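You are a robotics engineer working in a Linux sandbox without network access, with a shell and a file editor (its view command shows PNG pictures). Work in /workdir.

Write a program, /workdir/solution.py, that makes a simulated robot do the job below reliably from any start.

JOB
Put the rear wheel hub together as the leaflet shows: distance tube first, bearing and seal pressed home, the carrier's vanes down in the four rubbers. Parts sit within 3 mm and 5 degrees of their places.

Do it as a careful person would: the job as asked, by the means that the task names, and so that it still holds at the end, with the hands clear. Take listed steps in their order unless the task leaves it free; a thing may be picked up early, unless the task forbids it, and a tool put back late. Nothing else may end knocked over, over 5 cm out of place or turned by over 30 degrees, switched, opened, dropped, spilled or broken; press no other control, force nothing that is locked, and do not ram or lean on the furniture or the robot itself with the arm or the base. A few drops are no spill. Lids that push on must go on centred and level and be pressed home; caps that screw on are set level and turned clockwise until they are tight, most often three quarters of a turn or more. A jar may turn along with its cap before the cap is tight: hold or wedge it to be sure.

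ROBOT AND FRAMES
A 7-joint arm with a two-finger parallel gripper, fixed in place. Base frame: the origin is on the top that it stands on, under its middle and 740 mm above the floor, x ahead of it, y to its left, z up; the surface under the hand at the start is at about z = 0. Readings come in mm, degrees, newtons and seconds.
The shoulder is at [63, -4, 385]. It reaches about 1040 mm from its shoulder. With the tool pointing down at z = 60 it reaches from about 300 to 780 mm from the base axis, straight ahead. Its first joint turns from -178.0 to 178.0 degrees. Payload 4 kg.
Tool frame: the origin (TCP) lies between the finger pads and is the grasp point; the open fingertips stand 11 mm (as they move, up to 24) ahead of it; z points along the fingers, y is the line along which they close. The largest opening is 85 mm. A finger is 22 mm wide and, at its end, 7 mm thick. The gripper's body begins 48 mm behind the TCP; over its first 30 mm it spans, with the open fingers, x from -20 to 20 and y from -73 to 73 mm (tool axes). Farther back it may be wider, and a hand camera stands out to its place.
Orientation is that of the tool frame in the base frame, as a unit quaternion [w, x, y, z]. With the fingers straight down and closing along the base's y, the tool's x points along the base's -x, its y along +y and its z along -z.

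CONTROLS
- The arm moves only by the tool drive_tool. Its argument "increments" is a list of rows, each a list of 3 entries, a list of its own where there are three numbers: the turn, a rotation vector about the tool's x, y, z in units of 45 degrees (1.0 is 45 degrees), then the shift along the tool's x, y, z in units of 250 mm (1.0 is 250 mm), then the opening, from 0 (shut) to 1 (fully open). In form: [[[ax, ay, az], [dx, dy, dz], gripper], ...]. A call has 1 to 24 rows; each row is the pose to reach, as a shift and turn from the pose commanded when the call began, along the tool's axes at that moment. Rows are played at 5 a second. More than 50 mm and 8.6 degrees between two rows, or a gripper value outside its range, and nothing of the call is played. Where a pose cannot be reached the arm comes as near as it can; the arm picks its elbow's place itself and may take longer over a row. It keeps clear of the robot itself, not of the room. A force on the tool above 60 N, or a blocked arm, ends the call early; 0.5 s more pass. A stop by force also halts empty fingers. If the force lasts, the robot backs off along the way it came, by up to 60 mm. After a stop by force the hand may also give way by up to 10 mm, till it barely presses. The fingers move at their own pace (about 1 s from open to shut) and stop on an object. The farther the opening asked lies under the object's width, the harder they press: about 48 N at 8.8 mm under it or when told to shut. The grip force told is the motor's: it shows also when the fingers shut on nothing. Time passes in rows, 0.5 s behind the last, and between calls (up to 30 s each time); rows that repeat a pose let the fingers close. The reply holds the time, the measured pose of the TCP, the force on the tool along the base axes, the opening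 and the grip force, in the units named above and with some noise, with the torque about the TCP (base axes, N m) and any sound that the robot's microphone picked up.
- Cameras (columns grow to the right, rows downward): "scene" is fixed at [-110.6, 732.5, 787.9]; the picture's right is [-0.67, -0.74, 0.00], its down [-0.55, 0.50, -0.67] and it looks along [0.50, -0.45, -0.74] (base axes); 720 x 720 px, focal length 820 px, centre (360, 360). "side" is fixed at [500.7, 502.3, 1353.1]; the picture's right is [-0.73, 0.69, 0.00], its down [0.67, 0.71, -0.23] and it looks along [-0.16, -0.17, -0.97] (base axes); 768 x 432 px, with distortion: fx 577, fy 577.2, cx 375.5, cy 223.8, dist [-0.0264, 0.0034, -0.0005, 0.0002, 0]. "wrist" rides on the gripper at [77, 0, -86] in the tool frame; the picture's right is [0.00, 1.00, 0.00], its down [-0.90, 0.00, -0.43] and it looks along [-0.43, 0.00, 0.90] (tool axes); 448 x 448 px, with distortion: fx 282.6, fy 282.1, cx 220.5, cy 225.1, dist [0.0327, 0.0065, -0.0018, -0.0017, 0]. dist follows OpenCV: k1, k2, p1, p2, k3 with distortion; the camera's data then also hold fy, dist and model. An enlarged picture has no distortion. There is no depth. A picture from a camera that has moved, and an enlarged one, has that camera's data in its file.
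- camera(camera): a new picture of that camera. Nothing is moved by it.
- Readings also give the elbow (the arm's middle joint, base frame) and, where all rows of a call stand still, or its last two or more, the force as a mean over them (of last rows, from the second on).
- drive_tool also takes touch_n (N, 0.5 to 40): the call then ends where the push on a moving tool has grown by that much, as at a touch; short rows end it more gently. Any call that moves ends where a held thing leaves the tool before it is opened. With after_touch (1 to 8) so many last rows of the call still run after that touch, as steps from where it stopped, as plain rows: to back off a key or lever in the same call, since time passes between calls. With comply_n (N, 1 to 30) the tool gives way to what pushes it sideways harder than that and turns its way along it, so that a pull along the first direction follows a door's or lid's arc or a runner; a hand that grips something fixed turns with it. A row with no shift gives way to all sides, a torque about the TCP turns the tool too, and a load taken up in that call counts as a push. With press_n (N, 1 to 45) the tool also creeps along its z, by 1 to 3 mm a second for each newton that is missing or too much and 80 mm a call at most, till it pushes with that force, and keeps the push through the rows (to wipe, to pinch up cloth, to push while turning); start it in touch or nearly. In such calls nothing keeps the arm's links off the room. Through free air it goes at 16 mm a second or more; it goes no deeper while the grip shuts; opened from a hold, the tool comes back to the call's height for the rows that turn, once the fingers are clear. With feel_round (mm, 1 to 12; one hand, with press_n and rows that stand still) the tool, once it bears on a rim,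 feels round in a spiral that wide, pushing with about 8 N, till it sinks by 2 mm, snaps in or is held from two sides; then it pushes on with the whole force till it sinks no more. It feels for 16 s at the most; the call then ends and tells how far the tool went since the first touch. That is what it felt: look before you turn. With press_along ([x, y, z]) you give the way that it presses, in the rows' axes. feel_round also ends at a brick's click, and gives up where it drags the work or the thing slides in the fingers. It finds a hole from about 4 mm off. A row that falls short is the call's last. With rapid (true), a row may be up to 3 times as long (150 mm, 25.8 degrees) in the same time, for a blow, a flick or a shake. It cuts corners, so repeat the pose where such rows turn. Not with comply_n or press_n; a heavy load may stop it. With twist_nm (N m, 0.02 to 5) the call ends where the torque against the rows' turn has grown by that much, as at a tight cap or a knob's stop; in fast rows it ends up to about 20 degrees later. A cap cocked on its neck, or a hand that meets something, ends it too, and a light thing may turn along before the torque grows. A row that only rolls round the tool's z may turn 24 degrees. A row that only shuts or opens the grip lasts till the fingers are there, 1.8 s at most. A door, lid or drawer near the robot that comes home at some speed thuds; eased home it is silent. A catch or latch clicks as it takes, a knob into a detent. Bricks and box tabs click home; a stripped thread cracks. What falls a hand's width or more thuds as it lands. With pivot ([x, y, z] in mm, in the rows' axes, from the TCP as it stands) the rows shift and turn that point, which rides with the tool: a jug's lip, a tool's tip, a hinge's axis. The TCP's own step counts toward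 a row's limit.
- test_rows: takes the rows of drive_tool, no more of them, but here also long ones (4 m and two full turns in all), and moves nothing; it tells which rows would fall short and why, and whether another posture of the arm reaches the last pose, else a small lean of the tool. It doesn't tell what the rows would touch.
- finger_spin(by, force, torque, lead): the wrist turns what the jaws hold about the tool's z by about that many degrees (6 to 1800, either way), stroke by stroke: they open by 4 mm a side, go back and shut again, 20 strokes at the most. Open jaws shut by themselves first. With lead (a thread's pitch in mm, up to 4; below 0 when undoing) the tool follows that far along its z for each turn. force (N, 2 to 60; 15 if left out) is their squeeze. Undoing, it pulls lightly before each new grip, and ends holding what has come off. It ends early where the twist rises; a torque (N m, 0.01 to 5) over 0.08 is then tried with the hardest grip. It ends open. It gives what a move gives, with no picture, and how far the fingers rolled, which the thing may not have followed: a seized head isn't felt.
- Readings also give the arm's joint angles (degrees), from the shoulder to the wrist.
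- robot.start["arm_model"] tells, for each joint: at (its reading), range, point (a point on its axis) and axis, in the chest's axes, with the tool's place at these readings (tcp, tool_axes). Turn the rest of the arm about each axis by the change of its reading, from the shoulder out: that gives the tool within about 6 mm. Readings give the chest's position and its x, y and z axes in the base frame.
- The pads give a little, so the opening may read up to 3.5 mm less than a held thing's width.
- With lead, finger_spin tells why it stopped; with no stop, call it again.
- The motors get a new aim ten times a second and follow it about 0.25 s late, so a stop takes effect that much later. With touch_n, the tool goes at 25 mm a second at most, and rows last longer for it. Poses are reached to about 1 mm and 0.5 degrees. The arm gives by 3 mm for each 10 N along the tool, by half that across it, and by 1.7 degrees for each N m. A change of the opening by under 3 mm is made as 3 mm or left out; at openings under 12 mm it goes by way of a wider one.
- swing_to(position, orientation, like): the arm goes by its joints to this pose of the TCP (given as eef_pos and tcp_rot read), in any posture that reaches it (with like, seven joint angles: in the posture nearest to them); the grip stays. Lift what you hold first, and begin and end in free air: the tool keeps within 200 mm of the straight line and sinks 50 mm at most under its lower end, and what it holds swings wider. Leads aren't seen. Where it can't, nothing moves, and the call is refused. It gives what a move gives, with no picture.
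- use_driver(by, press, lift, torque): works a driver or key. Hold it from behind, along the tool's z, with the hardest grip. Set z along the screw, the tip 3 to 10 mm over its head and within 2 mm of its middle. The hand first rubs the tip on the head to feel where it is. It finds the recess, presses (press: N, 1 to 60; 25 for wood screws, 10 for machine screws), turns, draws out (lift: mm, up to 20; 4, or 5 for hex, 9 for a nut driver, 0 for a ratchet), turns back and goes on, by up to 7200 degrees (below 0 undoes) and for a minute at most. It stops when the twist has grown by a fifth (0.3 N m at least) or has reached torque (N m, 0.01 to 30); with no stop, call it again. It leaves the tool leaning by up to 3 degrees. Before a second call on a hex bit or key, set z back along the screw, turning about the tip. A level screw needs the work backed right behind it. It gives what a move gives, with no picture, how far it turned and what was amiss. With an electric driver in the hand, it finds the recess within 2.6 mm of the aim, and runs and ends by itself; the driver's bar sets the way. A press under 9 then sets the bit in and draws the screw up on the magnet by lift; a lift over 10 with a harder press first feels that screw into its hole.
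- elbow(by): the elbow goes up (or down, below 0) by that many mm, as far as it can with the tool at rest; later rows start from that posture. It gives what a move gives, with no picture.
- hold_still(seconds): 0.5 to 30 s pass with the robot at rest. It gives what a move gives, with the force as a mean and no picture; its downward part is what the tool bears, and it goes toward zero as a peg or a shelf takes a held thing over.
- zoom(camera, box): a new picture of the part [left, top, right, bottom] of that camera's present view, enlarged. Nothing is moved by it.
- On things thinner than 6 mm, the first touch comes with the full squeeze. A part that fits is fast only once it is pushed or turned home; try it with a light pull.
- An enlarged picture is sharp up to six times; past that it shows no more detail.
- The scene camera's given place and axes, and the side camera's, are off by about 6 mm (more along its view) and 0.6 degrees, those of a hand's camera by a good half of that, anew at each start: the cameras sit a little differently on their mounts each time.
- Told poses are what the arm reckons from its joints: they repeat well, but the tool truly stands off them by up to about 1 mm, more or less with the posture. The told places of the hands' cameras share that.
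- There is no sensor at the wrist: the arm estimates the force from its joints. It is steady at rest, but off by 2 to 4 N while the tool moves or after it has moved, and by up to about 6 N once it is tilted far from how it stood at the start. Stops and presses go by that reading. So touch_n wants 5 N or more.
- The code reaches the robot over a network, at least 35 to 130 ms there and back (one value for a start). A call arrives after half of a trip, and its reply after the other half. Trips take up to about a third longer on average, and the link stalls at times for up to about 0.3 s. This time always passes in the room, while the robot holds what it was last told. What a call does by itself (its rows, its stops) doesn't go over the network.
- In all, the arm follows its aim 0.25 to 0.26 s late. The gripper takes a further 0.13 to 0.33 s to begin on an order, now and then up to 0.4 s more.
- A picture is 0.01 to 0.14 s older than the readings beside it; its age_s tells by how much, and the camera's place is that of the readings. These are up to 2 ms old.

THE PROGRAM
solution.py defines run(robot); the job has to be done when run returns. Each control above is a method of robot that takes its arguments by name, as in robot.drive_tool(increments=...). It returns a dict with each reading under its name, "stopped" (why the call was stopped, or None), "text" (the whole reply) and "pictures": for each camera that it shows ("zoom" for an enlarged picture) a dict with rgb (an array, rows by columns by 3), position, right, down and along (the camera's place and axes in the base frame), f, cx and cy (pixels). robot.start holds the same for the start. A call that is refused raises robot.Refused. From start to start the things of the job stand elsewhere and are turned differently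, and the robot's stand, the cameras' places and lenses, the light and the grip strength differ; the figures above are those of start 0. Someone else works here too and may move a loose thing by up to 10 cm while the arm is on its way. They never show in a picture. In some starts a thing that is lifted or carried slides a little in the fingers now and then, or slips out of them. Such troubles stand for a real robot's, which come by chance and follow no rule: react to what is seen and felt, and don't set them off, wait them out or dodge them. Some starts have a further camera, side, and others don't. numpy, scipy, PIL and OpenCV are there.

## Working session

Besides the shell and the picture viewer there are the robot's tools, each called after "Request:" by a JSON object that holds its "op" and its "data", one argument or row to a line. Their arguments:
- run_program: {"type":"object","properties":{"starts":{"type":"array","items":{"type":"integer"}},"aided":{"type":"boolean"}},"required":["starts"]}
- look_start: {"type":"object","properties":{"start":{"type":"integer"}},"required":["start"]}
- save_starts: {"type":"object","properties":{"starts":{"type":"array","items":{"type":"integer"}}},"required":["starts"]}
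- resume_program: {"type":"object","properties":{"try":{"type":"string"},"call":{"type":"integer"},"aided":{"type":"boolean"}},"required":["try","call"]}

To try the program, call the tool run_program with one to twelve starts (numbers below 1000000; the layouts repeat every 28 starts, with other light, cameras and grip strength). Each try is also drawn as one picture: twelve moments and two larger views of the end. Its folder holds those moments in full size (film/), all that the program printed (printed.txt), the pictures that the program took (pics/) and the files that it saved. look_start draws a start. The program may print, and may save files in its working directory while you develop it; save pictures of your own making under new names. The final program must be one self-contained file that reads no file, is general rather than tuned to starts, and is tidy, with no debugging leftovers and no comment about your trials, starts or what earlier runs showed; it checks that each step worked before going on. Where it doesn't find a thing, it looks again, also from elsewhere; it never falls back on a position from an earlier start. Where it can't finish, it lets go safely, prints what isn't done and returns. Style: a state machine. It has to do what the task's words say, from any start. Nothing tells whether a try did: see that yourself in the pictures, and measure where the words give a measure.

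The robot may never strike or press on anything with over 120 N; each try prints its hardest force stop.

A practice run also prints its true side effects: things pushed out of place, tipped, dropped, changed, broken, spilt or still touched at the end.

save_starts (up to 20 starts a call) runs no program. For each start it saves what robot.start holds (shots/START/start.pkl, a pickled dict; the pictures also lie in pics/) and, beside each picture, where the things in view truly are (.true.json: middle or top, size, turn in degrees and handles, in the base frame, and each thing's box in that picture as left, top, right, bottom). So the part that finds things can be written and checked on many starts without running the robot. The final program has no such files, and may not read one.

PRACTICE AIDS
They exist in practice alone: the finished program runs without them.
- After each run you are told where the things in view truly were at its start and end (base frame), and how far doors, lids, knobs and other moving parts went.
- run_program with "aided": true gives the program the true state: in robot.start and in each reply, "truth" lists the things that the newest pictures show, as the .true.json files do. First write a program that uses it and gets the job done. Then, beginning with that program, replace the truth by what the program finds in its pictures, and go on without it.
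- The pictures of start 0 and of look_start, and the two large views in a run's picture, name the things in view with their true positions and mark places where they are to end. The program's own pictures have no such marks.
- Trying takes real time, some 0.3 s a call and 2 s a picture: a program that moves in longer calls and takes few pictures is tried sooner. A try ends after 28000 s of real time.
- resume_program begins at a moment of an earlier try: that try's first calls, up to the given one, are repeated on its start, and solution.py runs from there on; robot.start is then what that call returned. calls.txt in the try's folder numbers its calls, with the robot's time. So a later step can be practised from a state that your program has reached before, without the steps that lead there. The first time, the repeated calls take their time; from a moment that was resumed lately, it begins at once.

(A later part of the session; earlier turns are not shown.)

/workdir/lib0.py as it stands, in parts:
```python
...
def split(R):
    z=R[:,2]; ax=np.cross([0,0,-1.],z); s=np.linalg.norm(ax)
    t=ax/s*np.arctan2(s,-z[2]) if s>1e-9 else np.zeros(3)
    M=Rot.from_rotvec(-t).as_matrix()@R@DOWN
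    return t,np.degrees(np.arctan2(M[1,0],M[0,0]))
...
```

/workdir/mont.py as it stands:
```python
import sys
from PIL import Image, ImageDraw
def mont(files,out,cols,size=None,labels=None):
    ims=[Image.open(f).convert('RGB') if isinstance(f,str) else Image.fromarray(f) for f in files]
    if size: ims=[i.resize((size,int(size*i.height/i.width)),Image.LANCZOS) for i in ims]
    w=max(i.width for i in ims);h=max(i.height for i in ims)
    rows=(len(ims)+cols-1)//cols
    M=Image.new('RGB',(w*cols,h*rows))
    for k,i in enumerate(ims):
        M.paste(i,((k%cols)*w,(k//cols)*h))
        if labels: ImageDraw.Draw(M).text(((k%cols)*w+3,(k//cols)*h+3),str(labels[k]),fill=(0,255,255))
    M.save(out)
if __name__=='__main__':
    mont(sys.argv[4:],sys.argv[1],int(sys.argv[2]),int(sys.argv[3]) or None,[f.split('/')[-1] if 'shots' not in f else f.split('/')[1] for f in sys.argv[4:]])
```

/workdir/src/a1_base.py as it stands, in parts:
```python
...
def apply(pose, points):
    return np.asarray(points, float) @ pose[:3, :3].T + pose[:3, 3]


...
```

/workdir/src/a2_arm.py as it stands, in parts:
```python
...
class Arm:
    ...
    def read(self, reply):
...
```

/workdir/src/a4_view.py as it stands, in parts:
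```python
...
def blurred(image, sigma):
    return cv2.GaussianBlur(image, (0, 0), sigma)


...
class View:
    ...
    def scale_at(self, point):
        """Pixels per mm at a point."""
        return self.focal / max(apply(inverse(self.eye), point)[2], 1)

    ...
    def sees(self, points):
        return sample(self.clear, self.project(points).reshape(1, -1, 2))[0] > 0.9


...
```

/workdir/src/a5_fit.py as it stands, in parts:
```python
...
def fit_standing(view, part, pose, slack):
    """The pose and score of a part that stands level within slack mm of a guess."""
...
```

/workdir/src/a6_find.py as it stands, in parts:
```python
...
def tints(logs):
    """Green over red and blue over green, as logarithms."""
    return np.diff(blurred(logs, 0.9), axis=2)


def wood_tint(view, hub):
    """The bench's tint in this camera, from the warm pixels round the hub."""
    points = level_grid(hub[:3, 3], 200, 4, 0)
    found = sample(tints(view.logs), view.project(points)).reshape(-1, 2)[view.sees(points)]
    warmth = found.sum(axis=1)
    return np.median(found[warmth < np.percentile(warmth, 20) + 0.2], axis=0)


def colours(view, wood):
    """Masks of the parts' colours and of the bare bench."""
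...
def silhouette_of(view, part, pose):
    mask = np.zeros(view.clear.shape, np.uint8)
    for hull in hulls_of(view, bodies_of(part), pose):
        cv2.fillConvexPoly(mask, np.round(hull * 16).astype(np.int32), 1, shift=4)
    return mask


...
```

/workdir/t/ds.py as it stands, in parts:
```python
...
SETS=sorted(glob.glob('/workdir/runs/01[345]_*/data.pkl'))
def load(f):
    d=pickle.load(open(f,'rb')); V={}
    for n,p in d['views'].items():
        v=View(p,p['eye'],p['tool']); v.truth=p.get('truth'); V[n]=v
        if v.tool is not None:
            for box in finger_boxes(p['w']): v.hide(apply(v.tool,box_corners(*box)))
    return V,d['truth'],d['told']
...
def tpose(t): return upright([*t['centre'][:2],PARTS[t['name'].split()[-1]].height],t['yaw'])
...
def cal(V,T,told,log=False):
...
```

```bash
cd /workdir && cat src/a3_parts.py src/a4_view.py
```

```text
# ---------------------------------------------------------------- the parts

@dataclass(frozen=True)
class Part:
    name: str
    height: float
    radius: float
    colour: str
    rings: tuple = ()       # its round edges, as (radius, z)
    face: tuple = (0, 0)    # the radii between which the colour shows from above
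    home: float = 0.0       # the height of its top in the finished hub
    entry: float = 0.0      # the height of the rim that its foot goes through
    width: float = 0.0      # the gripper's opening on it
    depth: float = 0.0      # how far below its top the fingertips take it
    most_pitch: float = 0.0  # the tool's steepest pitch with which it can be put in


HUB = Part("hub", 78, 73, "grey", face=(57, 66), home=78,
           rings=((19.7, 0), (28.97, 0), (57.35, 0), (61.7, 0),
                  (18.7, -1), (29.95, -1), (56.35, -1), (62.55, -1)))
TUBE = Part("distance tube", 55, 10, "grey", face=(6.6, 9.2),
            rings=((6.4, 0), (9.25, 0), (10.1, -0.9)),
            home=69.5, entry=78, width=20, depth=9, most_pitch=50)
BEARING = Part("bearing", 12, 18.5, "grey", face=(15.7, 18),
               rings=((6.45, 0), (8.85, 0), (15.6, 0), (17.9, 0)),
               home=82, entry=78, width=36.7, depth=7, most_pitch=10)
RUBBER = Part("rubber", 28, 38, "black",
              home=86, entry=78, width=25.3, depth=11, most_pitch=10)
CARRIER = Part("sprocket carrier", 54, 73, "grey", face=(19, 64),
               rings=((18.65, 0), (23.55, 0), (17.6, -1), (34.9, -20)),
               home=120, entry=86, width=48, depth=13, most_pitch=16)
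SEAL = Part("dust seal", 9, 17.5, "red", face=(13, 17.2),
            rings=((13.7, 0), (14.9, 0), (15.8, 0), (17.5, -1), (12.45, -1)),
            home=124.3, entry=120, width=9.9, depth=5.5, most_pitch=0)
COLLAR = Part("collar", 25, 12.4, "gold", face=(6.8, 11.8),
              rings=((6.45, 0), (11.5, 0), (12.3, -0.9)),
              home=135.3, entry=124.3, width=24.8, depth=9, most_pitch=50)
CAPPED_HUB = replace(CARRIER, name="hub with its carrier", height=CARRIER.home)
LEAFLET_ORDER = (TUBE, BEARING, RUBBER, RUBBER, RUBBER, RUBBER, CARRIER, SEAL, COLLAR)

POCKET_RADIUS = 40.2        # from the hub's axis to a seated rubber's origin
RUBBER_WAIST = 2.0          # from a rubber's origin out to the middle of the grip
LOBE_SIDE = [(-8.7, 4.9), (15.4, 4.9), (13.3, 16.2), (8.5, 27.1), (1.4, 37), (-15.4, 20.3)]
LOBE_TOP = [(-7.8, 6), (14.1, 5.6), (12.1, 15.9), (7.65, 26.4), (1.6, 35), (-13.5, 19.8)]
LOBE = np.array([(x, y, z) for polygon, z in ((LOBE_SIDE, -28), (LOBE_SIDE, -2.4), (LOBE_TOP, 0))
                 for x, y in polygon])
RUBBER_BODIES = (LOBE, LOBE * [1, -1, 1], box_corners((-6.3, 11.9), (-6, 6), (-28, -24.7)))

# An outline is an array of points on a part's edges, each with a second point just beside it.


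def ring_outline(radius, z, middle=(0, 0)):
    angles = np.linspace(0, 360, int(30 + 1.2 * radius), endpoint=False)
    return radius * np.stack([unit(angles), unit(angles + 1)], axis=1) + [*middle, z]


def line_outline(start, end):
    parts = np.linspace(0.12, 0.88, int(np.linalg.norm(np.subtract(end, start)) / 1.6) + 2)
    return start + (parts[:, None, None] + [[0], [0.01]]) * np.subtract(end, start)


def fourfold(outline, first=0.0):
    return np.concatenate([apply(upright([0, 0, 0], first + 90 * k), outline) for k in range(4)])


RIBS = fourfold(np.concatenate([line_outline([31, y, z], [56, y, z]) for y, z in (
    (1.6, 0), (-1.6, 0), (2.5, -0.9), (-2.5, -0.9))]), 45)
NUTS = fourfold(np.concatenate([ring_outline(3.2, -12.5, (46, 0)), ring_outline(5.6, -14, (46, 0))]))


def hulls_of(view, bodies, pose):
    return [cv2.convexHull(view.project(apply(pose, body)).astype(np.float32)) for body in bodies]


def outline_of(part, view, pose):
    """The edges to look for: a round part's rings, or a rubber's silhouette."""
    if part.rings:
        return np.concatenate([ring_outline(*ring) for ring in part.rings])
    hulls, kept = hulls_of(view, RUBBER_BODIES, pose), []
    for index, lobe in enumerate(RUBBER_BODIES[:2]):
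        pixels = view.project(apply(pose, lobe)).astype(np.float32)
        corners = lobe[cv2.convexHull(pixels, returnPoints=False).ravel()]
        edge = np.concatenate([line_outline(a, b) for a, b in zip(corners, np.roll(corners, 1, 0))])
        kept += [pair for pair, pixel in zip(edge, view.project(apply(pose, edge[:, 0])))
                 if all(cv2.pointPolygonTest(hulls[other], pixel.tolist(), True) < -1
                        for other in (1 - index, 2))]
    return np.array(kept)


def bodies_of(part):
    """Convex point sets that make up a part."""
    if part is RUBBER:
        return RUBBER_BODIES
    layers = [(part.radius, 0, -part.height)]
    if part is HUB:
        layers = [(63, 8, -29), (part.radius, -29, -part.height)]
    elif part.rings == CARRIER.rings:
        layers = [(25, 0, -20), (part.radius, -20, -part.height)]
    circle = unit(np.arange(0, 360, 15))
    return [np.concatenate([radius * circle + [0, 0, z] for z in ends]) for radius, *ends in layers]


# ---------------------------------------------------------------- pictures

def blurred(image, sigma):
    return cv2.GaussianBlur(image, (0, 0), sigma)


def sample(image, pixels, blend=cv2.INTER_LINEAR):
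    """The image's values at an array of pixel positions with two leading axes."""
    pixels = np.clip(pixels, -99, 9999).astype(np.float32)
    return cv2.remap(image, pixels[..., 0], pixels[..., 1], blend)


def slopes(logs, sigma):
    """Steps in brightness and in warmth, along the columns and along the rows."""
    smooth = blurred(np.dstack([logs.mean(axis=2), logs[..., 2] - logs[..., 0]]), sigma)
    return [2.5 * sigma * np.gradient(smooth, axis=axis) for axis in (1, 0)]


def edge_field(logs, sigma):
    """Per pixel the doubled direction of its edge, of length 0 (none) to 1 (clear)."""
    across, down = slopes(logs, sigma)
    xx, yy, xy = ((a * b).sum(axis=2) for a, b in ((across, across), (down, down), (across, down)))
    return np.dstack([xx - yy, 2 * xy]) / (xx + yy + 0.13 ** 2)[..., None]


class View:
    """A picture without distortion, and where it was taken from."""

    def __init__(self, picture, eye, tool=None):
        self.rgb, self.eye, self.tool = picture["rgb"], eye, tool
        self.focal = picture["f"]
        self.centre = np.array([picture["cx"], picture["cy"]]) - 0.5
        self.logs = np.log(self.rgb.astype(np.float32) + 6)
        self.clear = np.zeros(self.rgb.shape[:2], np.float32)
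        self.clear[3:-3, 3:-3] = 1

    def pixels_of(self, local):
        return self.centre + self.focal * local[..., :2] / np.maximum(local[..., 2:], 1)

    def project(self, points):
        return self.pixels_of(apply(inverse(self.eye), points))

    def point_at(self, pixel, height):
        ray = self.eye[:3, :3] @ np.append((pixel - self.centre) / self.focal, 1)
        return self.eye[:3, 3] + ray * (height - self.eye[2, 3]) / ray[2]

    def scale_at(self, point):
        """Pixels per mm at a point."""
        return self.focal / max(apply(inverse(self.eye), point)[2], 1)

    def hide(self, points):
        """Marks what a convex body covers as not to be looked at."""
        pixels = np.clip(self.project(points), -2e4, 2e4).astype(np.int32)
        cv2.fillConvexPoly(self.clear, cv2.convexHull(pixels), 0)

    def sees(self, points):
        return sample(self.clear, self.project(points).reshape(1, -1, 2))[0] > 0.9


class Eyes:
    """Takes views with the scene camera and with the wrist camera."""

    def __init__(self, robot, arm):
        self.robot, self.arm = robot, arm
        self.whole = {name: robot.camera(camera=name)["pictures"][name]
                      for name in ("scene", "wrist")}
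        self.told_mount = inverse(arm.pose) @ self.told_eye(self.whole["wrist"])
        self.mount = self.told_mount

    @staticmethod
    def told_eye(picture):
        axes = np.array([picture[key] for key in ("right", "down", "along")], float)
        return pose_of(picture["position"], Rotation.from_matrix(axes.T).as_matrix())

    def zoom(self, camera, eye, point, size):
        """A picture of so many mm around a point, or of all that the camera sees."""
        whole = View(self.whole[camera], eye)
        limit = np.array(whole.rgb.shape[1::-1])
        half, middle = limit.min() / 2 - 0.01, limit / 2
        if point is not None:
            half = np.clip(whole.scale_at(point) * size / 2, half / 6, half)
            middle = np.clip(whole.project(point), half, limit - half)
        box = [*(middle - half).tolist(), *(middle + half).tolist()]
        return self.robot.zoom(camera=camera, box=box)["pictures"]["zoom"]

    def scene(self, point=None, size=None):
        picture = self.zoom("scene", self.told_eye(self.whole["scene"]), point, size)
        return View(picture, self.told_eye(picture))

    def wrist(self, point=None, size=None):
        picture = self.zoom("wrist", self.arm.pose @ self.mount, point, size)
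        # The camera's axes are told with more digits than the tool's quaternion.
        tool = pose_of(self.arm.pose[:3, 3],
                       (self.told_eye(picture) @ inverse(self.told_mount))[:3, :3])
        view = View(picture, tool @ self.mount, tool)
        for box in finger_boxes(self.arm.width):
            view.hide(apply(tool, box_corners(*box)))
        return view
```

```bash
cd /workdir && cat src/a5_fit.py src/a6_find.py src/a7_plan.py
```

```text
# ---------------------------------------------------------------- fitting outlines to pictures

def nudged(pose, axes, six):
    """The pose after a shift and a turn about its origin, both given in some axes."""
    return pose_of(pose[:3, 3] + axes @ six[:3], rotation_of(axes @ six[3:]) @ pose[:3, :3])


def search(view, outline, pose, spans, step, axes=np.eye(3)):
    """Tries a grid of nudges (spans: three shifts, three turns); gives the best pose and its score.

    The score is the share of the outline that lies along clear edges of the picture.
    """
    lever = np.linalg.norm(outline[:, 0], axis=1).mean()
    steps = [step] * 3 + [np.degrees(step / lever)] * 3
    grid = box_corners(*(np.arange(-round(span / size), round(span / size) + 1) * size
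                         for span, size in zip(spans, steps)))
    field = edge_field(view.logs, max(0.6 * step * view.scale_at(pose[:3, 3]), 0.8))
    field *= view.clear[..., None]
    to_eye = inverse(view.eye)
    rotations = to_eye[:3, :3] @ rotation_of(grid[:, 3:] @ axes.T) @ pose[:3, :3]
    origins = apply(to_eye, pose[:3, 3] + grid[:, :3] @ axes.T)
    local = outline.reshape(-1, 3).astype(np.float32) @ rotations.transpose(0, 2, 1).astype(
        np.float32) + origins[:, None].astype(np.float32)
    pixels = view.pixels_of(local)
    across, down = np.moveaxis(pixels[:, 1::2] - pixels[:, ::2], -1, 0)
    found = sample(field, pixels[:, ::2])
    agreement = (found[..., 0] * (down ** 2 - across ** 2) - found[..., 1] * 2 * across * down) / (
        across ** 2 + down ** 2 + 1e-12)
    best = agreement.sum(axis=1).argmax()
    pose = nudged(pose, axes, grid[best])
    seen = max(view.sees(apply(pose, outline[:, 0])).sum(), 0.3 * len(outline))
    return pose, agreement[best].sum() / seen


def match(view, outline, pose):
    """Finds the picture's edges right beside an outline: points, pixels and normals per mm."""
    scale = view.scale_at(pose[:3, 3])
    pixels, beside = np.moveaxis(view.project(apply(pose, outline)), 1, 0)
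    normals = (beside - pixels) @ [[0, 1], [-1, 0]]
    normals /= np.linalg.norm(normals, axis=1, keepdims=True) + 1e-9
    offsets = np.linspace(-1, 1, 25) * max(0.5 * scale, 1.3)
    probes = pixels[:, None] + normals[:, None] * offsets[:, None]
    across, down = (sample(slope, probes, cv2.INTER_CUBIC)
                    for slope in slopes(view.logs, max(0.13 * scale, 0.7)))
    strength = np.linalg.norm(across * normals[:, None, :1] + down * normals[:, None, 1:], axis=2)
    peak = strength.argmax(axis=1)
    good = ((peak > 0) & (peak < len(offsets) - 1) & (strength.max(axis=1) > 0.07)
            & (sample(view.clear, probes).min(axis=1) > 0.9))
    return outline[good, 0], (pixels + normals * offsets[peak, None])[good], normals[good] / scale


def solve(views, matches, to_eyes, spreads):
    """Robust least squares for the numbers that lay matched points on their edges.

    to_eyes(numbers) gives the part's pose in each camera; spreads tell how far each
    number is expected to be from zero (0: it is fixed).
    """
    def misses(numbers):
        return np.concatenate([
            ((view.pixels_of(apply(to_eye, points)) - pixels) * normals).sum(axis=1)
            for view, (points, pixels, normals), to_eye in zip(views, matches, to_eyes(numbers))])

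    spreads = np.array(spreads, float)
    basis = np.diag(spreads)[spreads > 0]
    values = np.zeros(len(basis))
    for noise in (3, 1, 0.4, 0.2, 0.12, 0.12):
        miss = misses(values @ basis)
        slope = np.stack([misses(values @ basis + 1e-3 * row) - miss for row in basis], 1) / 1e-3
        trust = 25 * len(views) / max(len(miss), 25) / (0.12 ** 2 * (1 + (miss / noise) ** 2))
        values -= np.linalg.solve(slope.T @ (trust[:, None] * slope) + np.eye(len(basis)),
                                  slope.T @ (trust * miss) + values)
    return values @ basis


def refine(view, outline, pose, spreads, axes=np.eye(3)):
    """Polishes a pose that is already within half a millimetre; gives it and its score."""
    to_eye, start = inverse(view.eye), pose
    for _ in range(2):
        six = solve([view], [match(view, outline, pose)],
                    lambda six: [to_eye @ nudged(start, axes, six)], spreads)
        pose = nudged(start, axes, six)
    return search(view, outline, pose, [0] * 6, 0.25)


def fit_standing(view, part, pose, slack):
    """The pose and score of a part that stands level within slack mm of a guess."""
    turns = part is RUBBER
    step = max(slack / 7, 0.3)
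    pose, _ = search(view, outline_of(part, view, pose), pose,
                     [slack, slack, 0, 0, 0, turns * min(3 * slack, 18)], step)
    while step > 0.3:
        slack, step = 1.6 * step, max(step / 3, 0.3)
        pose, _ = search(view, outline_of(part, view, pose), pose,
                         [slack, slack, 0, 0, 0, turns * 2.5 * slack], step)
    return refine(view, outline_of(part, view, pose), pose, [2, 2, 0, 0, 0, turns * 3])


def fit_turn(view, marks, pose):
    """The turn about its axis of a part with marks at every quarter turn, and its score."""
    pose, _ = search(view, marks, pose, [0, 0, 0, 0, 0, 46], 0.9)
    return search(view, marks, pose, [0, 0, 0, 0, 0, 1.5], 0.15)


def calibrate(views, hubs, told_mount):
    """The wrist camera's true mount, from the hub's pose as fitted in each view."""
    outline = outline_of(HUB, None, None)
    matches = [match(view, outline, hub) for view, hub in zip(views, hubs)]
    middle = np.median([hub[:3, 3] for hub in hubs], axis=0) * [1, 1, 0] + [0, 0, HUB.height]

    def to_eyes(numbers):
        return [inverse(view.tool @ told_mount @ twist(numbers[:6]))
                @ pose_of(middle + numbers[6:], hub[:3, :3]) for view, hub in zip(views, hubs)]

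    numbers = solve(views, matches, to_eyes, [5, 5, 8, 0.5, 0.5, 0.4, 10, 10, 0.02])
    return told_mount @ twist(numbers[:6]), middle + numbers[6:]


# ---------------------------------------------------------------- finding things on the bench

def level_grid(middle, half, grain, height):
    """Points of a level rectangle; columns go along x and rows along y."""
    x, y = np.meshgrid(*(at + np.arange(-side, side + grain / 2, grain)
                         for at, side in zip(middle, np.broadcast_to(half, 2))))
    return np.dstack([x, y, np.full_like(x, height)])


def tints(logs):
    """Green over red and blue over green, as logarithms."""
    return np.diff(blurred(logs, 0.9), axis=2)


def wood_tint(view, hub):
    """The bench's tint in this camera, from the warm pixels round the hub."""
    points = level_grid(hub[:3, 3], 200, 4, 0)
    found = sample(tints(view.logs), view.project(points)).reshape(-1, 2)[view.sees(points)]
    warmth = found.sum(axis=1)
    return np.median(found[warmth < np.percentile(warmth, 20) + 0.2], axis=0)


def colours(view, wood):
    """Masks of the parts' colours and of the bare bench."""
    green, blue = np.moveaxis(tints(view.logs) - wood, -1, 0)
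    light = blurred(view.logs.mean(axis=2), 0.9)
    masks = {"grey": green + blue > 0.33,
             "red": (green < -0.2) & (blue - green > 0.27),
             "gold": (blue < -0.33) & (green > -0.3)}
    masks["wood"] = ~(masks["grey"] | masks["red"] | masks["gold"])
    lit = np.percentile(light[masks["wood"]], 75) if masks["wood"].any() else light.max()
    masks["black"] = (green + blue > 0.42) & (light < lit - 0.4)
    return {name: (mask * view.clear).astype(np.float32) for name, mask in masks.items()}


def spot_round(view, masks, part, middle, half):
    """Likely places of a round part, as (score, pose), by its rings and its colour."""
    grain = 2.0 if part.radius > 30 else 0.8
    points = level_grid(middle, half, 20, part.height).reshape(-1, 3)
    points = points[view.sees(points)]
    if len(points) < 4:
        return []
    middle = (points.max(axis=0) + points.min(axis=0)) / 2
    points = level_grid(middle, np.ptp(points[:, :2], axis=0) / 2 + 30, grain, part.height)
    pixels = view.project(points)
    soft = max(0.45 * grain * view.scale_at(middle), 0.4)
    field = edge_field(sample(blurred(view.logs, soft), pixels), 0.8)
    field *= sample(view.clear, pixels)[..., None]
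    offsets = level_grid([0, 0], grain * round((part.radius + 18) / grain), grain, 0)
    radius, angle = np.linalg.norm(offsets, axis=2), np.arctan2(offsets[..., 1], offsets[..., 0])

    def mean_over(image, weights, turn=1.0):
        return cv2.filter2D(image, -1, (turn * weights / weights.sum()).astype(np.float32),
                            borderType=cv2.BORDER_CONSTANT)

    def share(colour, inner, outer):
        return mean_over(sample(masks[colour], pixels), (radius >= inner) & (radius <= outer))

    rings = sum(np.exp(-((radius - ring) / (0.7 * grain)) ** 2) / ring
                for ring, z in part.rings if z == 0)
    score = (mean_over(field[..., 0], rings, np.cos(2 * angle))
             + mean_over(field[..., 1], rings, np.sin(2 * angle))).clip(0)
    score *= share(part.colour, *part.face)
    score *= (share("wood", part.radius + 6, part.radius + 18) / 0.45).clip(0.3, 1)
    peaks = (score == cv2.dilate(score, np.ones((15, 15)))) & (score > 0.15)
    return [(score[at], upright(points[at])) for at in zip(*np.nonzero(peaks))]


def silhouette_of(view, part, pose):
    mask = np.zeros(view.clear.shape, np.uint8)
    for hull in hulls_of(view, bodies_of(part), pose):
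        cv2.fillConvexPoly(mask, np.round(hull * 16).astype(np.int32), 1, shift=4)
    return mask


def spot_rubbers(view, masks):
    """Likely places of rubbers, as (score, pose), from black blobs of the right shape."""
    size = 2 * int(1.2 * view.scale_at(view.point_at(np.array(view.clear.shape) / 2, 0))) + 1
    black = cv2.morphologyEx(masks["black"].astype(np.uint8), cv2.MORPH_OPEN, np.ones((size, size)))
    black = cv2.morphologyEx(black, cv2.MORPH_CLOSE, np.ones((2 * size + 1,) * 2))
    count, labels, stats, centres = cv2.connectedComponentsWithStats(black)
    found = []
    for label in range(1, count):
        middle = view.point_at(centres[label], RUBBER.height / 2)
        if not 900 < stats[label, cv2.CC_STAT_AREA] / view.scale_at(middle) ** 2 < 3600:
            continue
        blob, trials = labels == label, []
        for yaw in range(0, 360, 12):
            pose = upright([*middle[:2], RUBBER.height], yaw)
            rows, columns = np.nonzero(silhouette_of(view, RUBBER, pose))
            if len(rows):
                drawn = view.point_at(np.array([columns.mean(), rows.mean()]), RUBBER.height / 2)
                pose = shifted(pose, middle - drawn)
                drawn = silhouette_of(view, RUBBER, pose) > 0
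                trials.append(((drawn & blob).sum() / (drawn | blob).sum(), pose))
        overlap, pose = max(trials, key=lambda trial: trial[0], default=(0, None))
        if overlap > 0.62:
            found.append((2.5 * (overlap - 0.6), pose))
    return found


def spot(view, wood, parts, middle, half):
    """Likely places of these parts round a point, as (score, part, pose).

    What a clear find covers is ruled out for the parts after it.
    """
    masks, found = colours(view, wood), []
    free = view.clear.copy()
    for part in parts:
        places = (spot_rubbers(view, masks) if part is RUBBER
                  else spot_round(view, masks, part, middle, half))
        for score, pose in sorted(places, key=lambda place: -place[0]):
            if (np.abs(pose[:2, 3] - middle[:2]).max() < half
                    and sample(free, view.project(pose[None, None, :3, 3]))[0, 0] > 0.5):
                found.append((score, part, pose))
                if score > 0.4:
                    free[silhouette_of(view, part, pose) > 0] = 0
    return found


# ---------------------------------------------------------------- planning

PLATE = ((-90.0, 124.0), (-130.0, 219.0))   # the robot's base plate, which overhangs the bench
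PLATE_TOP = 108.0
SAFE_HEIGHT = 300.0                         # the hand clears the leaflet with the TCP this high
CAMERA_SLANT = 25.5                         # between the wrist camera's view and the fingers


class FreeSpace:
    """The room round a point that is seen to be free: all that lies before bare bench."""

    GRAIN, LAYER, LAYERS = 3.0, 10.0, 28

    def __init__(self, views, wood, middle, half, hub, hub_top, without=None):
        self.points = level_grid(middle, half, self.GRAIN, 0)
        x, y = self.points[..., 0], self.points[..., 1]
        on_plate = (x > PLATE[0][0]) & (x < PLATE[0][1]) & (y > PLATE[1][0]) & (y < PLATE[1][1])
        from_hub = np.hypot(x - hub[0, 3], y - hub[1, 3])
        masks = [colours(view, wood)["wood"] for view in views]
        if without:
            for view, mask in zip(views, masks):
                size = int(7 * view.scale_at(without[1][:3, 3])) | 1
                mask[cv2.dilate(silhouette_of(view, *without), np.ones((size, size))) > 0] = 1
        free, gaps = np.zeros(x.shape, bool), []
        for z in self.LAYER * np.arange(self.LAYERS):
            for view, mask in zip(views, masks):
                free |= sample(mask, view.project(self.points + [0, 0, z])) > 0.5
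            taken = ~free & ~on_plate & (from_hub > HUB.radius + 6)
            taken = cv2.morphologyEx(taken.astype(np.uint8), cv2.MORPH_OPEN, np.ones((2, 2))) > 0
            taken |= on_plate & (z < PLATE_TOP) | (from_hub < HUB.radius) & (z < hub_top + 5)
            inside, outside = (cv2.distanceTransform(side.astype(np.uint8), cv2.DIST_L2, 3)
                               for side in (taken, ~taken))
            gaps.append(np.minimum(outside - inside, 100) * self.GRAIN)
        self.gaps = np.array(gaps + [np.full(x.shape, 100 * self.GRAIN)])

    def clearance(self, points):
        """Each point's level distance from what may be in the way; below 0 it is inside."""
        cells = np.round((points - self.points[0, 0]) / [self.GRAIN, self.GRAIN, self.LAYER]
                         - [0, 0, 0.5]).astype(int)
        column, row, layer = np.moveaxis(cells.clip(0, np.array(self.gaps.shape[::-1]) - 1), -1, 0)
        return self.gaps[layer, row, column]

    def crowding(self, points):
        """The cost of putting the hand's points there. High up the map errs on the safe side."""
        gaps, low = self.clearance(points), points[:, 2] < 65
        low_gap, high_gap = gaps[low].min(initial=99), gaps[~low].min(initial=99)
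        return (max(12 - low_gap, 0) / 4) ** 2 + max(12 - high_gap, 0) / 7


@dataclass(frozen=True)
class Grasp:
    yaw: float
    pitch: float
    aside: float        # from the part's origin to the TCP, along the closing direction
    opening: float      # on the way in and out
    shut: float         # the opening asked to hold it
    width: float        # the opening expected then

    def tool(self, part, pose):
        """The tool's pose on a standing part."""
        rotation = pointing_down(self.yaw, self.pitch)
        across = 0 if part is RUBBER else np.clip(0.25 * self.pitch, -5, 5)
        corner = (FINGER_HALF_WIDTH - abs(across)) * np.sin(np.radians(abs(self.pitch)))
        depth = part.depth + (corner if part is RUBBER else 0)
        depth = min(depth, part.height - 2.5 - corner)
        return pose_of(pose[:3, 3] - [0, 0, depth]
                       + rotation @ [-across, self.aside, -fingertip(self.width)], rotation)


def grasps_of(part, pose):
    """All the ways to take a standing part."""
    yaw = heading(pose[:, 0])
    for pitch in (0, 5, 10, 16, 22, 28, 35, 42, -5, -10, -16, -22, -28, -35, -42):
        if part is RUBBER:
            for side in (-1, 1):
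                yield Grasp(yaw + 90 * side, pitch, RUBBER_WAIST * side, 37, 0, part.width)
            continue
        for turn in range(0, 360, 15):
            if part is not SEAL:
                yield Grasp(yaw + turn, pitch, 0, part.width + 13, 0, part.width)
            elif pitch:
                # Squashed from outside, the seal can be moved but not put in.
                yield Grasp(yaw + turn, pitch, 0, 46, 21, 21)
            else:
                for side in (-1, 1):
                    yield Grasp(yaw + turn, 0, 12.5 * side, 18, 0, part.width)


def choose_grasp(arm, part, pose, space, further_cost):
    """The cheapest grasp by reach, room and pitch, or None if none is within reach."""
    best, least, shapes = None, np.inf, {}
    for grasp in grasps_of(part, pose):
        tool = grasp.tool(part, pose)
        cost = (abs(grasp.pitch) / 9 + 3 * (abs(grasp.pitch) > part.most_pitch)
                + arm.strain(tool, raised(tool, 30)))
        if cost < least:
            if grasp.opening not in shapes:
                shapes[grasp.opening] = hand_points(grasp.opening)
            cost += space.crowding(apply(tool, shapes[grasp.opening]))
        if cost < least:
            cost += further_cost(grasp, inverse(tool) @ pose)
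        if cost < least:
            best, least = grasp, cost
    return best


def choose_placing(arm, places, held):
    """Of the poses that a held part may be put in, the easiest, as (strain, index)."""
    tools = [place @ inverse(held) for place in places]
    return min((arm.strain(tool, raised(tool, 40)), index) for index, tool in enumerate(tools))


def viewpoint(arm, target, slant, in_picture=(-10, 0, 8)):
    """A safe pose from which the wrist camera sees a point at about this slant from above."""
    best, least = None, np.inf
    for spin, pitch, off in itertools.product((0, 35, -35, 70, -70), range(-40, 41, 5), in_picture):
        yaw, angle = heading(target - SHOULDER) + spin, CAMERA_SLANT + pitch + off
        rotation = pointing_down(yaw, pitch)
        camera = rotation @ [77, 0, -86]
        back = (SAFE_HEIGHT + camera[2] - target[2]) * np.tan(np.radians(angle))
        place = target + unit(yaw) * back - camera
        tool = pose_of([*place[:2], SAFE_HEIGHT], rotation)
        cost = ((abs(angle) - slant) / 8) ** 2 + (pitch / 30) ** 2 + (off / 15) ** 2
        if cost < least:
            cost += arm.strain(tool)
        if cost < least:
            best, least = tool, cost
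    if best is None:
        raise Setback("a place is out of sight")
    return best
```

```bash
cd /workdir && cat t/ds.py && cat t/d2.py && cat e8.py && ls runs | tail -20
```

```text
import sys,glob,pickle,time; sys.path.insert(0,'/workdir')
import os
src=''.join(open(f).read() for f in sorted(glob.glob('/workdir/src/a[1-7]*.py')))
exec(compile(src,'src','exec'))
from mont import mont
np.set_printoptions(suppress=True,linewidth=200,precision=2)
SETS=sorted(glob.glob('/workdir/runs/01[345]_*/data.pkl'))
def load(f):
    d=pickle.load(open(f,'rb')); V={}
    for n,p in d['views'].items():
        v=View(p,p['eye'],p['tool']); v.truth=p.get('truth'); V[n]=v
        if v.tool is not None:
            for box in finger_boxes(p['w']): v.hide(apply(v.tool,box_corners(*box)))
    return V,d['truth'],d['told']
PARTS={p.name.split()[-1]:p for p in (HUB,TUBE,BEARING,RUBBER,CARRIER,SEAL,COLLAR)}
def tpose(t): return upright([*t['centre'][:2],PARTS[t['name'].split()[-1]].height],t['yaw'])
def draw(v,o,pose,im=None,col=(0,255,0),k=1):
    if im is None: im=cv2.resize((255*(v.rgb/255)**.7).astype(np.uint8),None,fx=k,fy=k,interpolation=cv2.INTER_CUBIC)
    for u in np.int32(np.round((v.project(apply(pose,o[:,0]))+.5)*k-.5)):
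        if 0<=u[0]<im.shape[1] and 0<=u[1]<im.shape[0]: im[u[1],u[0]]=col
    return im
def cal(V,T,told,log=False):
    H=tpose([t for t in T if 'hub' in t['name']][0]); views=[V[n] for n in V if n.startswith('cal')]; hubs=[]; sc=[]
    o=outline_of(HUB,None,None)
    for v in views:
        ray=v.eye[:3,:3]
        p,s=search(v,o[:len(o)//2:2],H,[10,10,12,0,0,0],1.5,ray); p,s=search(v,o,p,[1.5,1.5,4,0,0,0],.4,ray); p,s=refine(v,o,p,[2,2,4,.3,.3,0],ray); hubs.append(p); sc.append(s)
    mount,c=calibrate(views,hubs,told); e=inverse(told)@mount
    for v in V.values():
        if v.tool is not None: v.eye=v.tool@mount
    if log:
        r=np.array([fit_standing(v,HUB,upright(c),2)[0][:2,3]-c[:2] for v in views])
        print(e[:3,3],vector_of(e[:3,:3]),'hub',c-H[:3,3],'score',np.round(min(sc),2),'resid',np.abs(r).max().round(2))
    return H,c
exec(open('/workdir/t/ds.py').read())
from collections import defaultdict
good=defaultdict(list); bad=defaultdict(list); ims=[]
for f in SETS:
    V,T,told=load(f); H,c=cal(V,T,told); T=[t for t in T if t['name'].split()[-1] in PARTS]
    ws=wood_tint(V['scene1'],H); ww=wood_tint(V['wide'],H); hs=sorted(spot(V["scene1"],ws,[HUB],np.array([350,0]),800),key=lambda x:-x[0]); HS=hs[0][2]; print("hub",[round(float(h[0]),2) for h in hs[:3]],(HS-H)[:2,3],end=" "); t0=time.time(); seen=defaultdict(float)
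    for n,v in V.items():
        kind=n.rstrip('0123456789').split('_')[0]
        if kind not in('scene','tile','wide','near'): continue
        mid,half=(H[:3,3],520) if kind!='near' else (np.array(v.truth['centre']),200)
        Hs=H if v.tool is not None else HS
        for b in bodies_of(HUB): v.hide(apply(Hs,b))
        found=spot(v,ww if v.tool is not None else ws,[CARRIER,RUBBER,SEAL,COLLAR,BEARING,TUBE],mid,half)
        hit=set()
        for s,part,p in found:
            m=[i for i,t in enumerate(T) if PARTS[t['name'].split()[-1]] is part and apart(tpose(t),p)<(40 if v.tool is None else 8)]
            if m:
                hit.add(m[0]); seen[m[0],v.tool is None]=max(seen[m[0],v.tool is None],s*(kind!='near'))
                good[part.name,kind].append(s)
                if s>.4 and part is RUBBER and abs(wrap(heading(p[:,0])-T[m[0]]['yaw']))>16: print('yaw off',f[-16:-9],n,round(s,2))
            else: bad[part.name,kind].append((round(float(s),2),f[-11:-9],n,int(p[0,3]),int(p[1,3])))
        if kind=='near' and T.index(v.truth) not in hit: print('near miss',f[-16:-9],n)
    print(f[-16:-9],ws,ww,'%.1fs'%(time.time()-t0),'weak',[(T[i]['name'].split()[-1],round(float(seen[i,True]),2),round(float(seen[i,False]),2)) for i in range(len(T)) if max(seen[i,True],seen[i,False])<.4 and "hub" not in T[i]["name"]])
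for k in sorted(good): print(k,len(good[k]),np.percentile(good[k],[0,10,50]),len(bad[k]),sorted(bad[k])[::-1][:2])
import pickle
def run(robot):
    arm=Arm(robot); eyes=Eyes(robot,arm); D={}; T={}
    zoom=robot.zoom
    def zz(**k):
        r=zoom(**k)
        for t in r['truth']: T[(t['name'],tuple(t['centre']))]=t
        return r
    robot.zoom=zz
    def keep(n,v): D[n]=dict(rgb=v.rgb,f=v.focal,cx=v.centre[0]+.5,cy=v.centre[1]+.5,eye=v.eye,tool=v.tool,w=arm.width)
    keep('scene',eyes.scene())
    H=np.array([t for t in T.values() if 'hub' in t['name']][0]['centre'],float); H[2]=78
    az=heading(H-SHOULDER)
    arm.move(raised(arm.pose,max(340-arm.pose[2,3],1)))
    def over(P,z,spin=0):
        a=heading(P-SHOULDER)+spin
        for pitch in sorted(range(-45,31,3),key=lambda p:abs(p+15)):
            R=pointing_down(a,pitch); G=pose_of(np.r_[P[:2],z]-R@[77,0,-86],R)
            if posture(G) is not None: return G
    arm.move(over(H,480)); keep('wide',eyes.wrist()); keep('widehub',eyes.wrist(H,200))
    keep('scene1',eyes.scene())
    for k,(i,j) in enumerate(((1,1),(1,-1),(-1,1),(-1,-1))):
        e=Eyes.told_eye(eyes.whole['scene']); keep('tile%d'%k,eyes.scene(e[:3,3]+1000*e[:3,2]+(i*e[:3,0]+j*e[:3,1])*1000*160/eyes.whole['scene']['f'],1000*400/eyes.whole['scene']['f']))
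    for k,(sp,z,pitch,dx,dy) in enumerate([(0,200,0,0,0),(0,125,0,0,0),(90,125,0,0,0),(90,190,0,45,50),(-90,190,0,45,-50),(-90,125,0,0,0),(0,150,-22,0,0)]):
        R=pointing_down(az+sp,pitch); G=pose_of(np.r_[H[:2],z]-R@[dx,dy,0],R)
        if posture(G) is None: continue
        arm.move(G); arm.elbow_up(); keep('cal%d'%k,eyes.wrist(H,150))
    arm.move(over(H,380)); keep('hubtop',eyes.wrist(H,160))
    parts=[t for t in T.values() if any(n in t['name'] for n in ('tube','rubber','carrier','collar','bearing','seal'))]
    parts.sort(key=lambda t:heading(np.array(t['centre'])-SHOULDER))
    for k,t in enumerate(parts):
        P=np.array(t['centre'],float); P[2]=t['size'][2]; G=over(P,370)
        if G is None: print('no look',t['name'],P); continue
        arm.move(G); arm.elbow_up(); n=t['name'].split()[-1]+str(k)
        keep('near_'+n,eyes.wrist(P,420)); keep('close_'+n,eyes.wrist(P,t['size'][1]+50)); D['close_'+n]['truth']=t; D['near_'+n]['truth']=t
    print(len(parts),arm.joints)
    pickle.dump(dict(views=D,truth=list(T.values()),told=eyes.told_mount),open('data.pkl','wb'))
007_start8
008_start8
009_start8
010_start8
011_start8
012_start7
013_start0
013_start1
014_start30
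014_start31
014_start32
014_start33
014_start34
014_start35
014_start36
014_start37
014_start38
014_start39
014_start40
014_start41
```

View /workdir/start0/pics/000_scene.png

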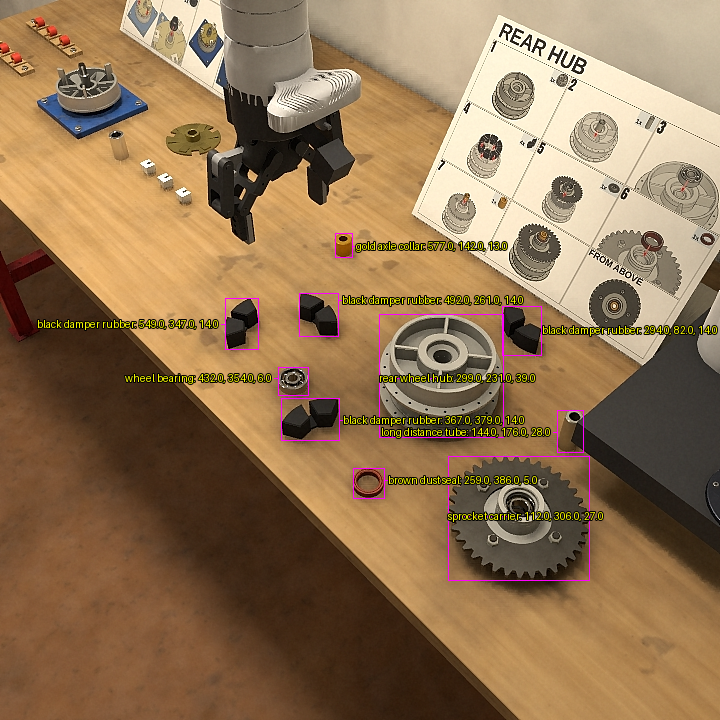

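```bash
cd /workdir && cat t/d3.py; cat mont.py; ls shots; ls runs/014_start30; python3 -c "
import json
for t in json.load(open('shots/0/pics/000_scene.true.json')) if True else []:
    print(t)
" 2>&1 | head -30; ls shots/0/pics
```

```text
exec(open('/workdir/t/ds.py').read())
ims=[]
for f,n in ((0,'near_collar0'),(0,'wide'),(3,'wide'),(7,'near_collar1'),(2,'near_rubber0'),(7,'scene1')):
    V,T,told=load(SETS[f]); H=tpose([t for t in T if 'hub' in t['name']][0]); v=V[n]; w=wood_tint(V['wide' if v.tool is not None else 'scene1'],H); m=colours(v,w)
    im=np.zeros(v.rgb.shape,np.uint8)
    for k,c in (('wood',(120,90,40)),('grey',(200,200,200)),('red',(255,0,0)),('gold',(255,255,0)),('black',(0,0,255))): im[m[k]>0]=c
    ims+=[v.rgb,im]
mont(ims,'t/a.png',4,400)
for f in SETS:
    V,T,told=load(f); H=tpose([t for t in T if 'hub' in t['name']][0]); w=wood_tint(V['wide'],H); o=[]
    for n,v in V.items():
        if n.startswith('close') and 'carrier' not in n and ('rubber' not in n or not any('rub' in x for x in o)):
            part=PARTS[v.truth['name'].split()[-1]]; p,_=fit_standing(v,part,tpose(v.truth),8)
            P=ring_outline(np.mean(part.face),0)[:,0] if part.rings else ring_outline(6,0,(0,17))[:,0]
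            u=v.project(apply(p,P))[None]; lit=np.median(v.logs.mean(2))
            o.append('%s %s %.1f'%(n[6:9],np.median(sample(tints(v.logs)-np.float32(w),u)[0],0),np.median(sample(v.logs.mean(2),u))-lit))
    print(' | '.join(sorted(o)))
import sys
from PIL import Image, ImageDraw
def mont(files,out,cols,size=None,labels=None):
    ims=[Image.open(f).convert('RGB') if isinstance(f,str) else Image.fromarray(f) for f in files]
    if size: ims=[i.resize((size,int(size*i.height/i.width)),Image.LANCZOS) for i in ims]
    w=max(i.width for i in ims);h=max(i.height for i in ims)
    rows=(len(ims)+cols-1)//cols
    M=Image.new('RGB',(w*cols,h*rows))
    for k,i in enumerate(ims):
        M.paste(i,((k%cols)*w,(k//cols)*h))
        if labels: ImageDraw.Draw(M).text(((k%cols)*w+3,(k//cols)*h+3),str(labels[k]),fill=(0,255,255))
    M.save(out)
if __name__=='__main__':
    mont(sys.argv[4:],sys.argv[1],int(sys.argv[2]),int(sys.argv[3]) or None,[f.split('/')[-1] if 'shots' not in f else f.split('/')[1] for f in sys.argv[4:]])
0
1
10
11
12
13
2
3
4
5
6
7
8
9
calls.txt
data.pkl
film
film.png
pics
printed.txt
solution.py
time_s
things
000_scene.json
000_scene.png
000_scene.true.json
000_side.json
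000_side.png
000_side.true.json
000_wrist.json
000_wrist.png
000_wrist.true.json
```

```bash
cd /workdir && cat > t/d4.py <<'E'
exec(open('/workdir/t/ds.py').read())
from collections import defaultdict
# statistics of rubber pixels against their surroundings
res=defaultdict(list)
data=[]
for f in SETS:
    V,T,told=load(f); H,c=cal(V,T,told); R=[t for t in T if 'rubber' in t['name']]
    ws=wood_tint(V['scene1'],H); ww=wood_tint(V['wide'],H)
    for n,v in V.items():
        kind=n.rstrip('0123456789').split('_')[0]
        if kind not in('scene','wide','near','tile'): continue
        w=ww if v.tool is not None else ws
        g,b=np.moveaxis(tints(v.logs)-w,-1,0); light=blurred(v.logs.mean(2),.9)
        m=colours(v,w); lit=np.percentile(light[m['wood']>0],75)
        for t in R:
            p=tpose(t)
            if not v.sees(apply(p,np.concatenate(RUBBER_BODIES))).all(): continue
            p,s=fit_standing(v,RUBBER,p,6 if v.tool is not None else 16)
            if s<.55: continue
            sil=silhouette_of(v,RUBBER,p); k=int(14*v.scale_at(p[:3,3]))*2+1
            reg=cv2.dilate(sil,np.ones((k,k)))>0
            kk='wrist' if v.tool is not None else 'scene'
            data.append((kk,f[-11:-9],n,(g+b)[reg],(light-lit)[reg],sil[reg]>0))
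pickle.dump(data,open('/workdir/t/rub.pkl','wb'))
for kk in('wrist','scene'):
    D=[d for d in data if d[0]==kk]; print(kk,len(D))
    for th in (.1,.15,.2,.25,.3,.35,.42):
        row=[]
        for dl in (.3,.4,.5,.6,.7,.9):
            iou=[(((d[3]>th)&(d[4]<-dl))&d[5]).sum()/(((d[3]>th)&(d[4]<-dl))|d[5]).sum() for d in D]
            row.append('%.2f/%.2f'%tuple(np.percentile(iou,[5,50])))
        print(th,' '.join(row))
E
time python3 t/d4.py
```

```text
wrist 166
0.1 0.75/0.86 0.75/0.87 0.73/0.87 0.71/0.86 0.68/0.85 0.25/0.59
0.15 0.70/0.85 0.70/0.85 0.70/0.84 0.69/0.84 0.66/0.83 0.25/0.59
0.2 0.65/0.81 0.65/0.81 0.65/0.81 0.65/0.81 0.63/0.80 0.23/0.57
0.25 0.60/0.77 0.60/0.77 0.60/0.77 0.60/0.77 0.59/0.77 0.22/0.55
0.3 0.56/0.74 0.56/0.74 0.56/0.74 0.56/0.74 0.56/0.74 0.19/0.53
0.35 0.51/0.70 0.51/0.70 0.51/0.70 0.51/0.70 0.51/0.70 0.17/0.49
0.42 0.44/0.63 0.44/0.63 0.44/0.63 0.44/0.63 0.44/0.63 0.13/0.44
scene 135
0.1 0.72/0.86 0.72/0.86 0.69/0.86 0.70/0.86 0.70/0.85 0.41/0.80
0.15 0.71/0.84 0.69/0.84 0.67/0.84 0.67/0.83 0.67/0.82 0.39/0.78
0.2 0.67/0.81 0.64/0.81 0.63/0.81 0.64/0.80 0.64/0.80 0.38/0.75
0.25 0.59/0.78 0.57/0.78 0.56/0.78 0.56/0.78 0.56/0.78 0.34/0.73
0.3 0.52/0.75 0.49/0.75 0.47/0.75 0.47/0.75 0.47/0.75 0.32/0.71
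0.35 0.48/0.72 0.46/0.72 0.44/0.72 0.44/0.72 0.44/0.72 0.30/0.68
0.42 0.40/0.66 0.40/0.66 0.40/0.66 0.39/0.66 0.39/0.66 0.26/0.62
real	1m8.379s
user	1m8.914s
sys	0m0.760s
```

```bash
cd /workdir && cat > t/d5.py <<'E'
import pickle,numpy as np
data=pickle.load(open('/workdir/t/rub.pkl','rb'))
for kk in('wrist','scene'):
    D=[d for d in data if d[0]==kk]; print(kk,len(D))
    for th in (-.3,-.1,-.05,0,.05,.1):
        row=[]
        for dl in (.3,.4,.5,.6,.7):
            iou=[(((d[3]>th)&(d[4]<-dl))&d[5]).sum()/(((d[3]>th)&(d[4]<-dl))|d[5]).sum() for d in D]
            row.append('%.2f/%.2f/%.2f'%tuple(np.percentile(iou,[0,5,50])))
        print(th,' '.join(row))
E
python3 t/d5.py
```

```text
wrist 166
-0.3 0.36/0.48/0.75 0.54/0.68/0.84 0.69/0.82/0.89 0.74/0.84/0.91 0.74/0.80/0.92
-0.1 0.36/0.48/0.74 0.54/0.68/0.83 0.68/0.81/0.88 0.74/0.82/0.90 0.72/0.79/0.91
-0.05 0.37/0.49/0.74 0.56/0.68/0.82 0.70/0.79/0.87 0.72/0.80/0.90 0.70/0.77/0.90
0 0.47/0.52/0.74 0.58/0.70/0.82 0.72/0.77/0.87 0.71/0.77/0.89 0.69/0.75/0.89
0.05 0.52/0.67/0.81 0.63/0.74/0.85 0.71/0.76/0.87 0.70/0.75/0.89 0.68/0.72/0.88
0.1 0.68/0.75/0.86 0.69/0.75/0.87 0.68/0.73/0.87 0.67/0.71/0.86 0.65/0.68/0.85
scene 135
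-0.3 0.37/0.54/0.83 0.54/0.65/0.91 0.61/0.69/0.93 0.57/0.78/0.94 0.54/0.80/0.93
-0.1 0.37/0.53/0.82 0.54/0.65/0.91 0.59/0.69/0.92 0.56/0.78/0.93 0.52/0.80/0.92
-0.05 0.37/0.53/0.82 0.54/0.65/0.89 0.57/0.69/0.92 0.54/0.78/0.92 0.50/0.78/0.91
0 0.44/0.57/0.82 0.56/0.65/0.88 0.55/0.69/0.91 0.52/0.76/0.90 0.49/0.76/0.90
0.05 0.66/0.71/0.84 0.63/0.72/0.88 0.54/0.73/0.89 0.50/0.73/0.88 0.47/0.73/0.88
0.1 0.66/0.72/0.86 0.59/0.72/0.86 0.51/0.69/0.86 0.49/0.70/0.86 0.45/0.70/0.85
```

```bash
cd /workdir && cat > t/d5.py <<'E'
import pickle,numpy as np
data=pickle.load(open('/workdir/t/rub.pkl','rb'))
for kk in('wrist','scene'):
    D=[d for d in data if d[0]==kk]; print(kk,len(D))
    for k in (0.5,1,1.5,2.5):
        row=[]
        for dl in (.5,.6,.7,.8,.9,1.0):
            f=lambda d:(k*d[3]-d[4]>dl)&(d[4]<-.3)
            iou=[(f(d)&d[5]).sum()/(f(d)|d[5]).sum() for d in D]
            row.append('%.2f/%.2f/%.2f'%tuple(np.percentile(iou,[0,5,50])))
        print(k,' '.join(row))
E
python3 t/d5.py
```

```text
wrist 166
0.5 0.68/0.80/0.88 0.74/0.85/0.91 0.74/0.84/0.92 0.74/0.81/0.92 0.72/0.78/0.89 0.57/0.74/0.87
1 0.64/0.77/0.87 0.73/0.83/0.91 0.75/0.86/0.92 0.74/0.83/0.92 0.73/0.81/0.91 0.72/0.77/0.89
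1.5 0.61/0.73/0.86 0.73/0.81/0.90 0.75/0.86/0.92 0.75/0.85/0.93 0.74/0.82/0.92 0.73/0.80/0.91
2.5 0.52/0.69/0.83 0.65/0.77/0.88 0.75/0.83/0.90 0.75/0.85/0.92 0.75/0.84/0.93 0.74/0.82/0.92
scene 135
0.5 0.65/0.74/0.93 0.69/0.81/0.94 0.59/0.83/0.94 0.56/0.80/0.93 0.53/0.78/0.91 0.51/0.76/0.90
1 0.64/0.73/0.93 0.71/0.78/0.94 0.69/0.88/0.94 0.67/0.87/0.93 0.61/0.84/0.92 0.54/0.78/0.90
1.5 0.63/0.72/0.91 0.72/0.76/0.93 0.70/0.86/0.94 0.69/0.88/0.94 0.67/0.86/0.93 0.65/0.84/0.91
2.5 0.59/0.67/0.89 0.69/0.74/0.92 0.71/0.81/0.94 0.70/0.88/0.94 0.69/0.88/0.93 0.67/0.86/0.92
```

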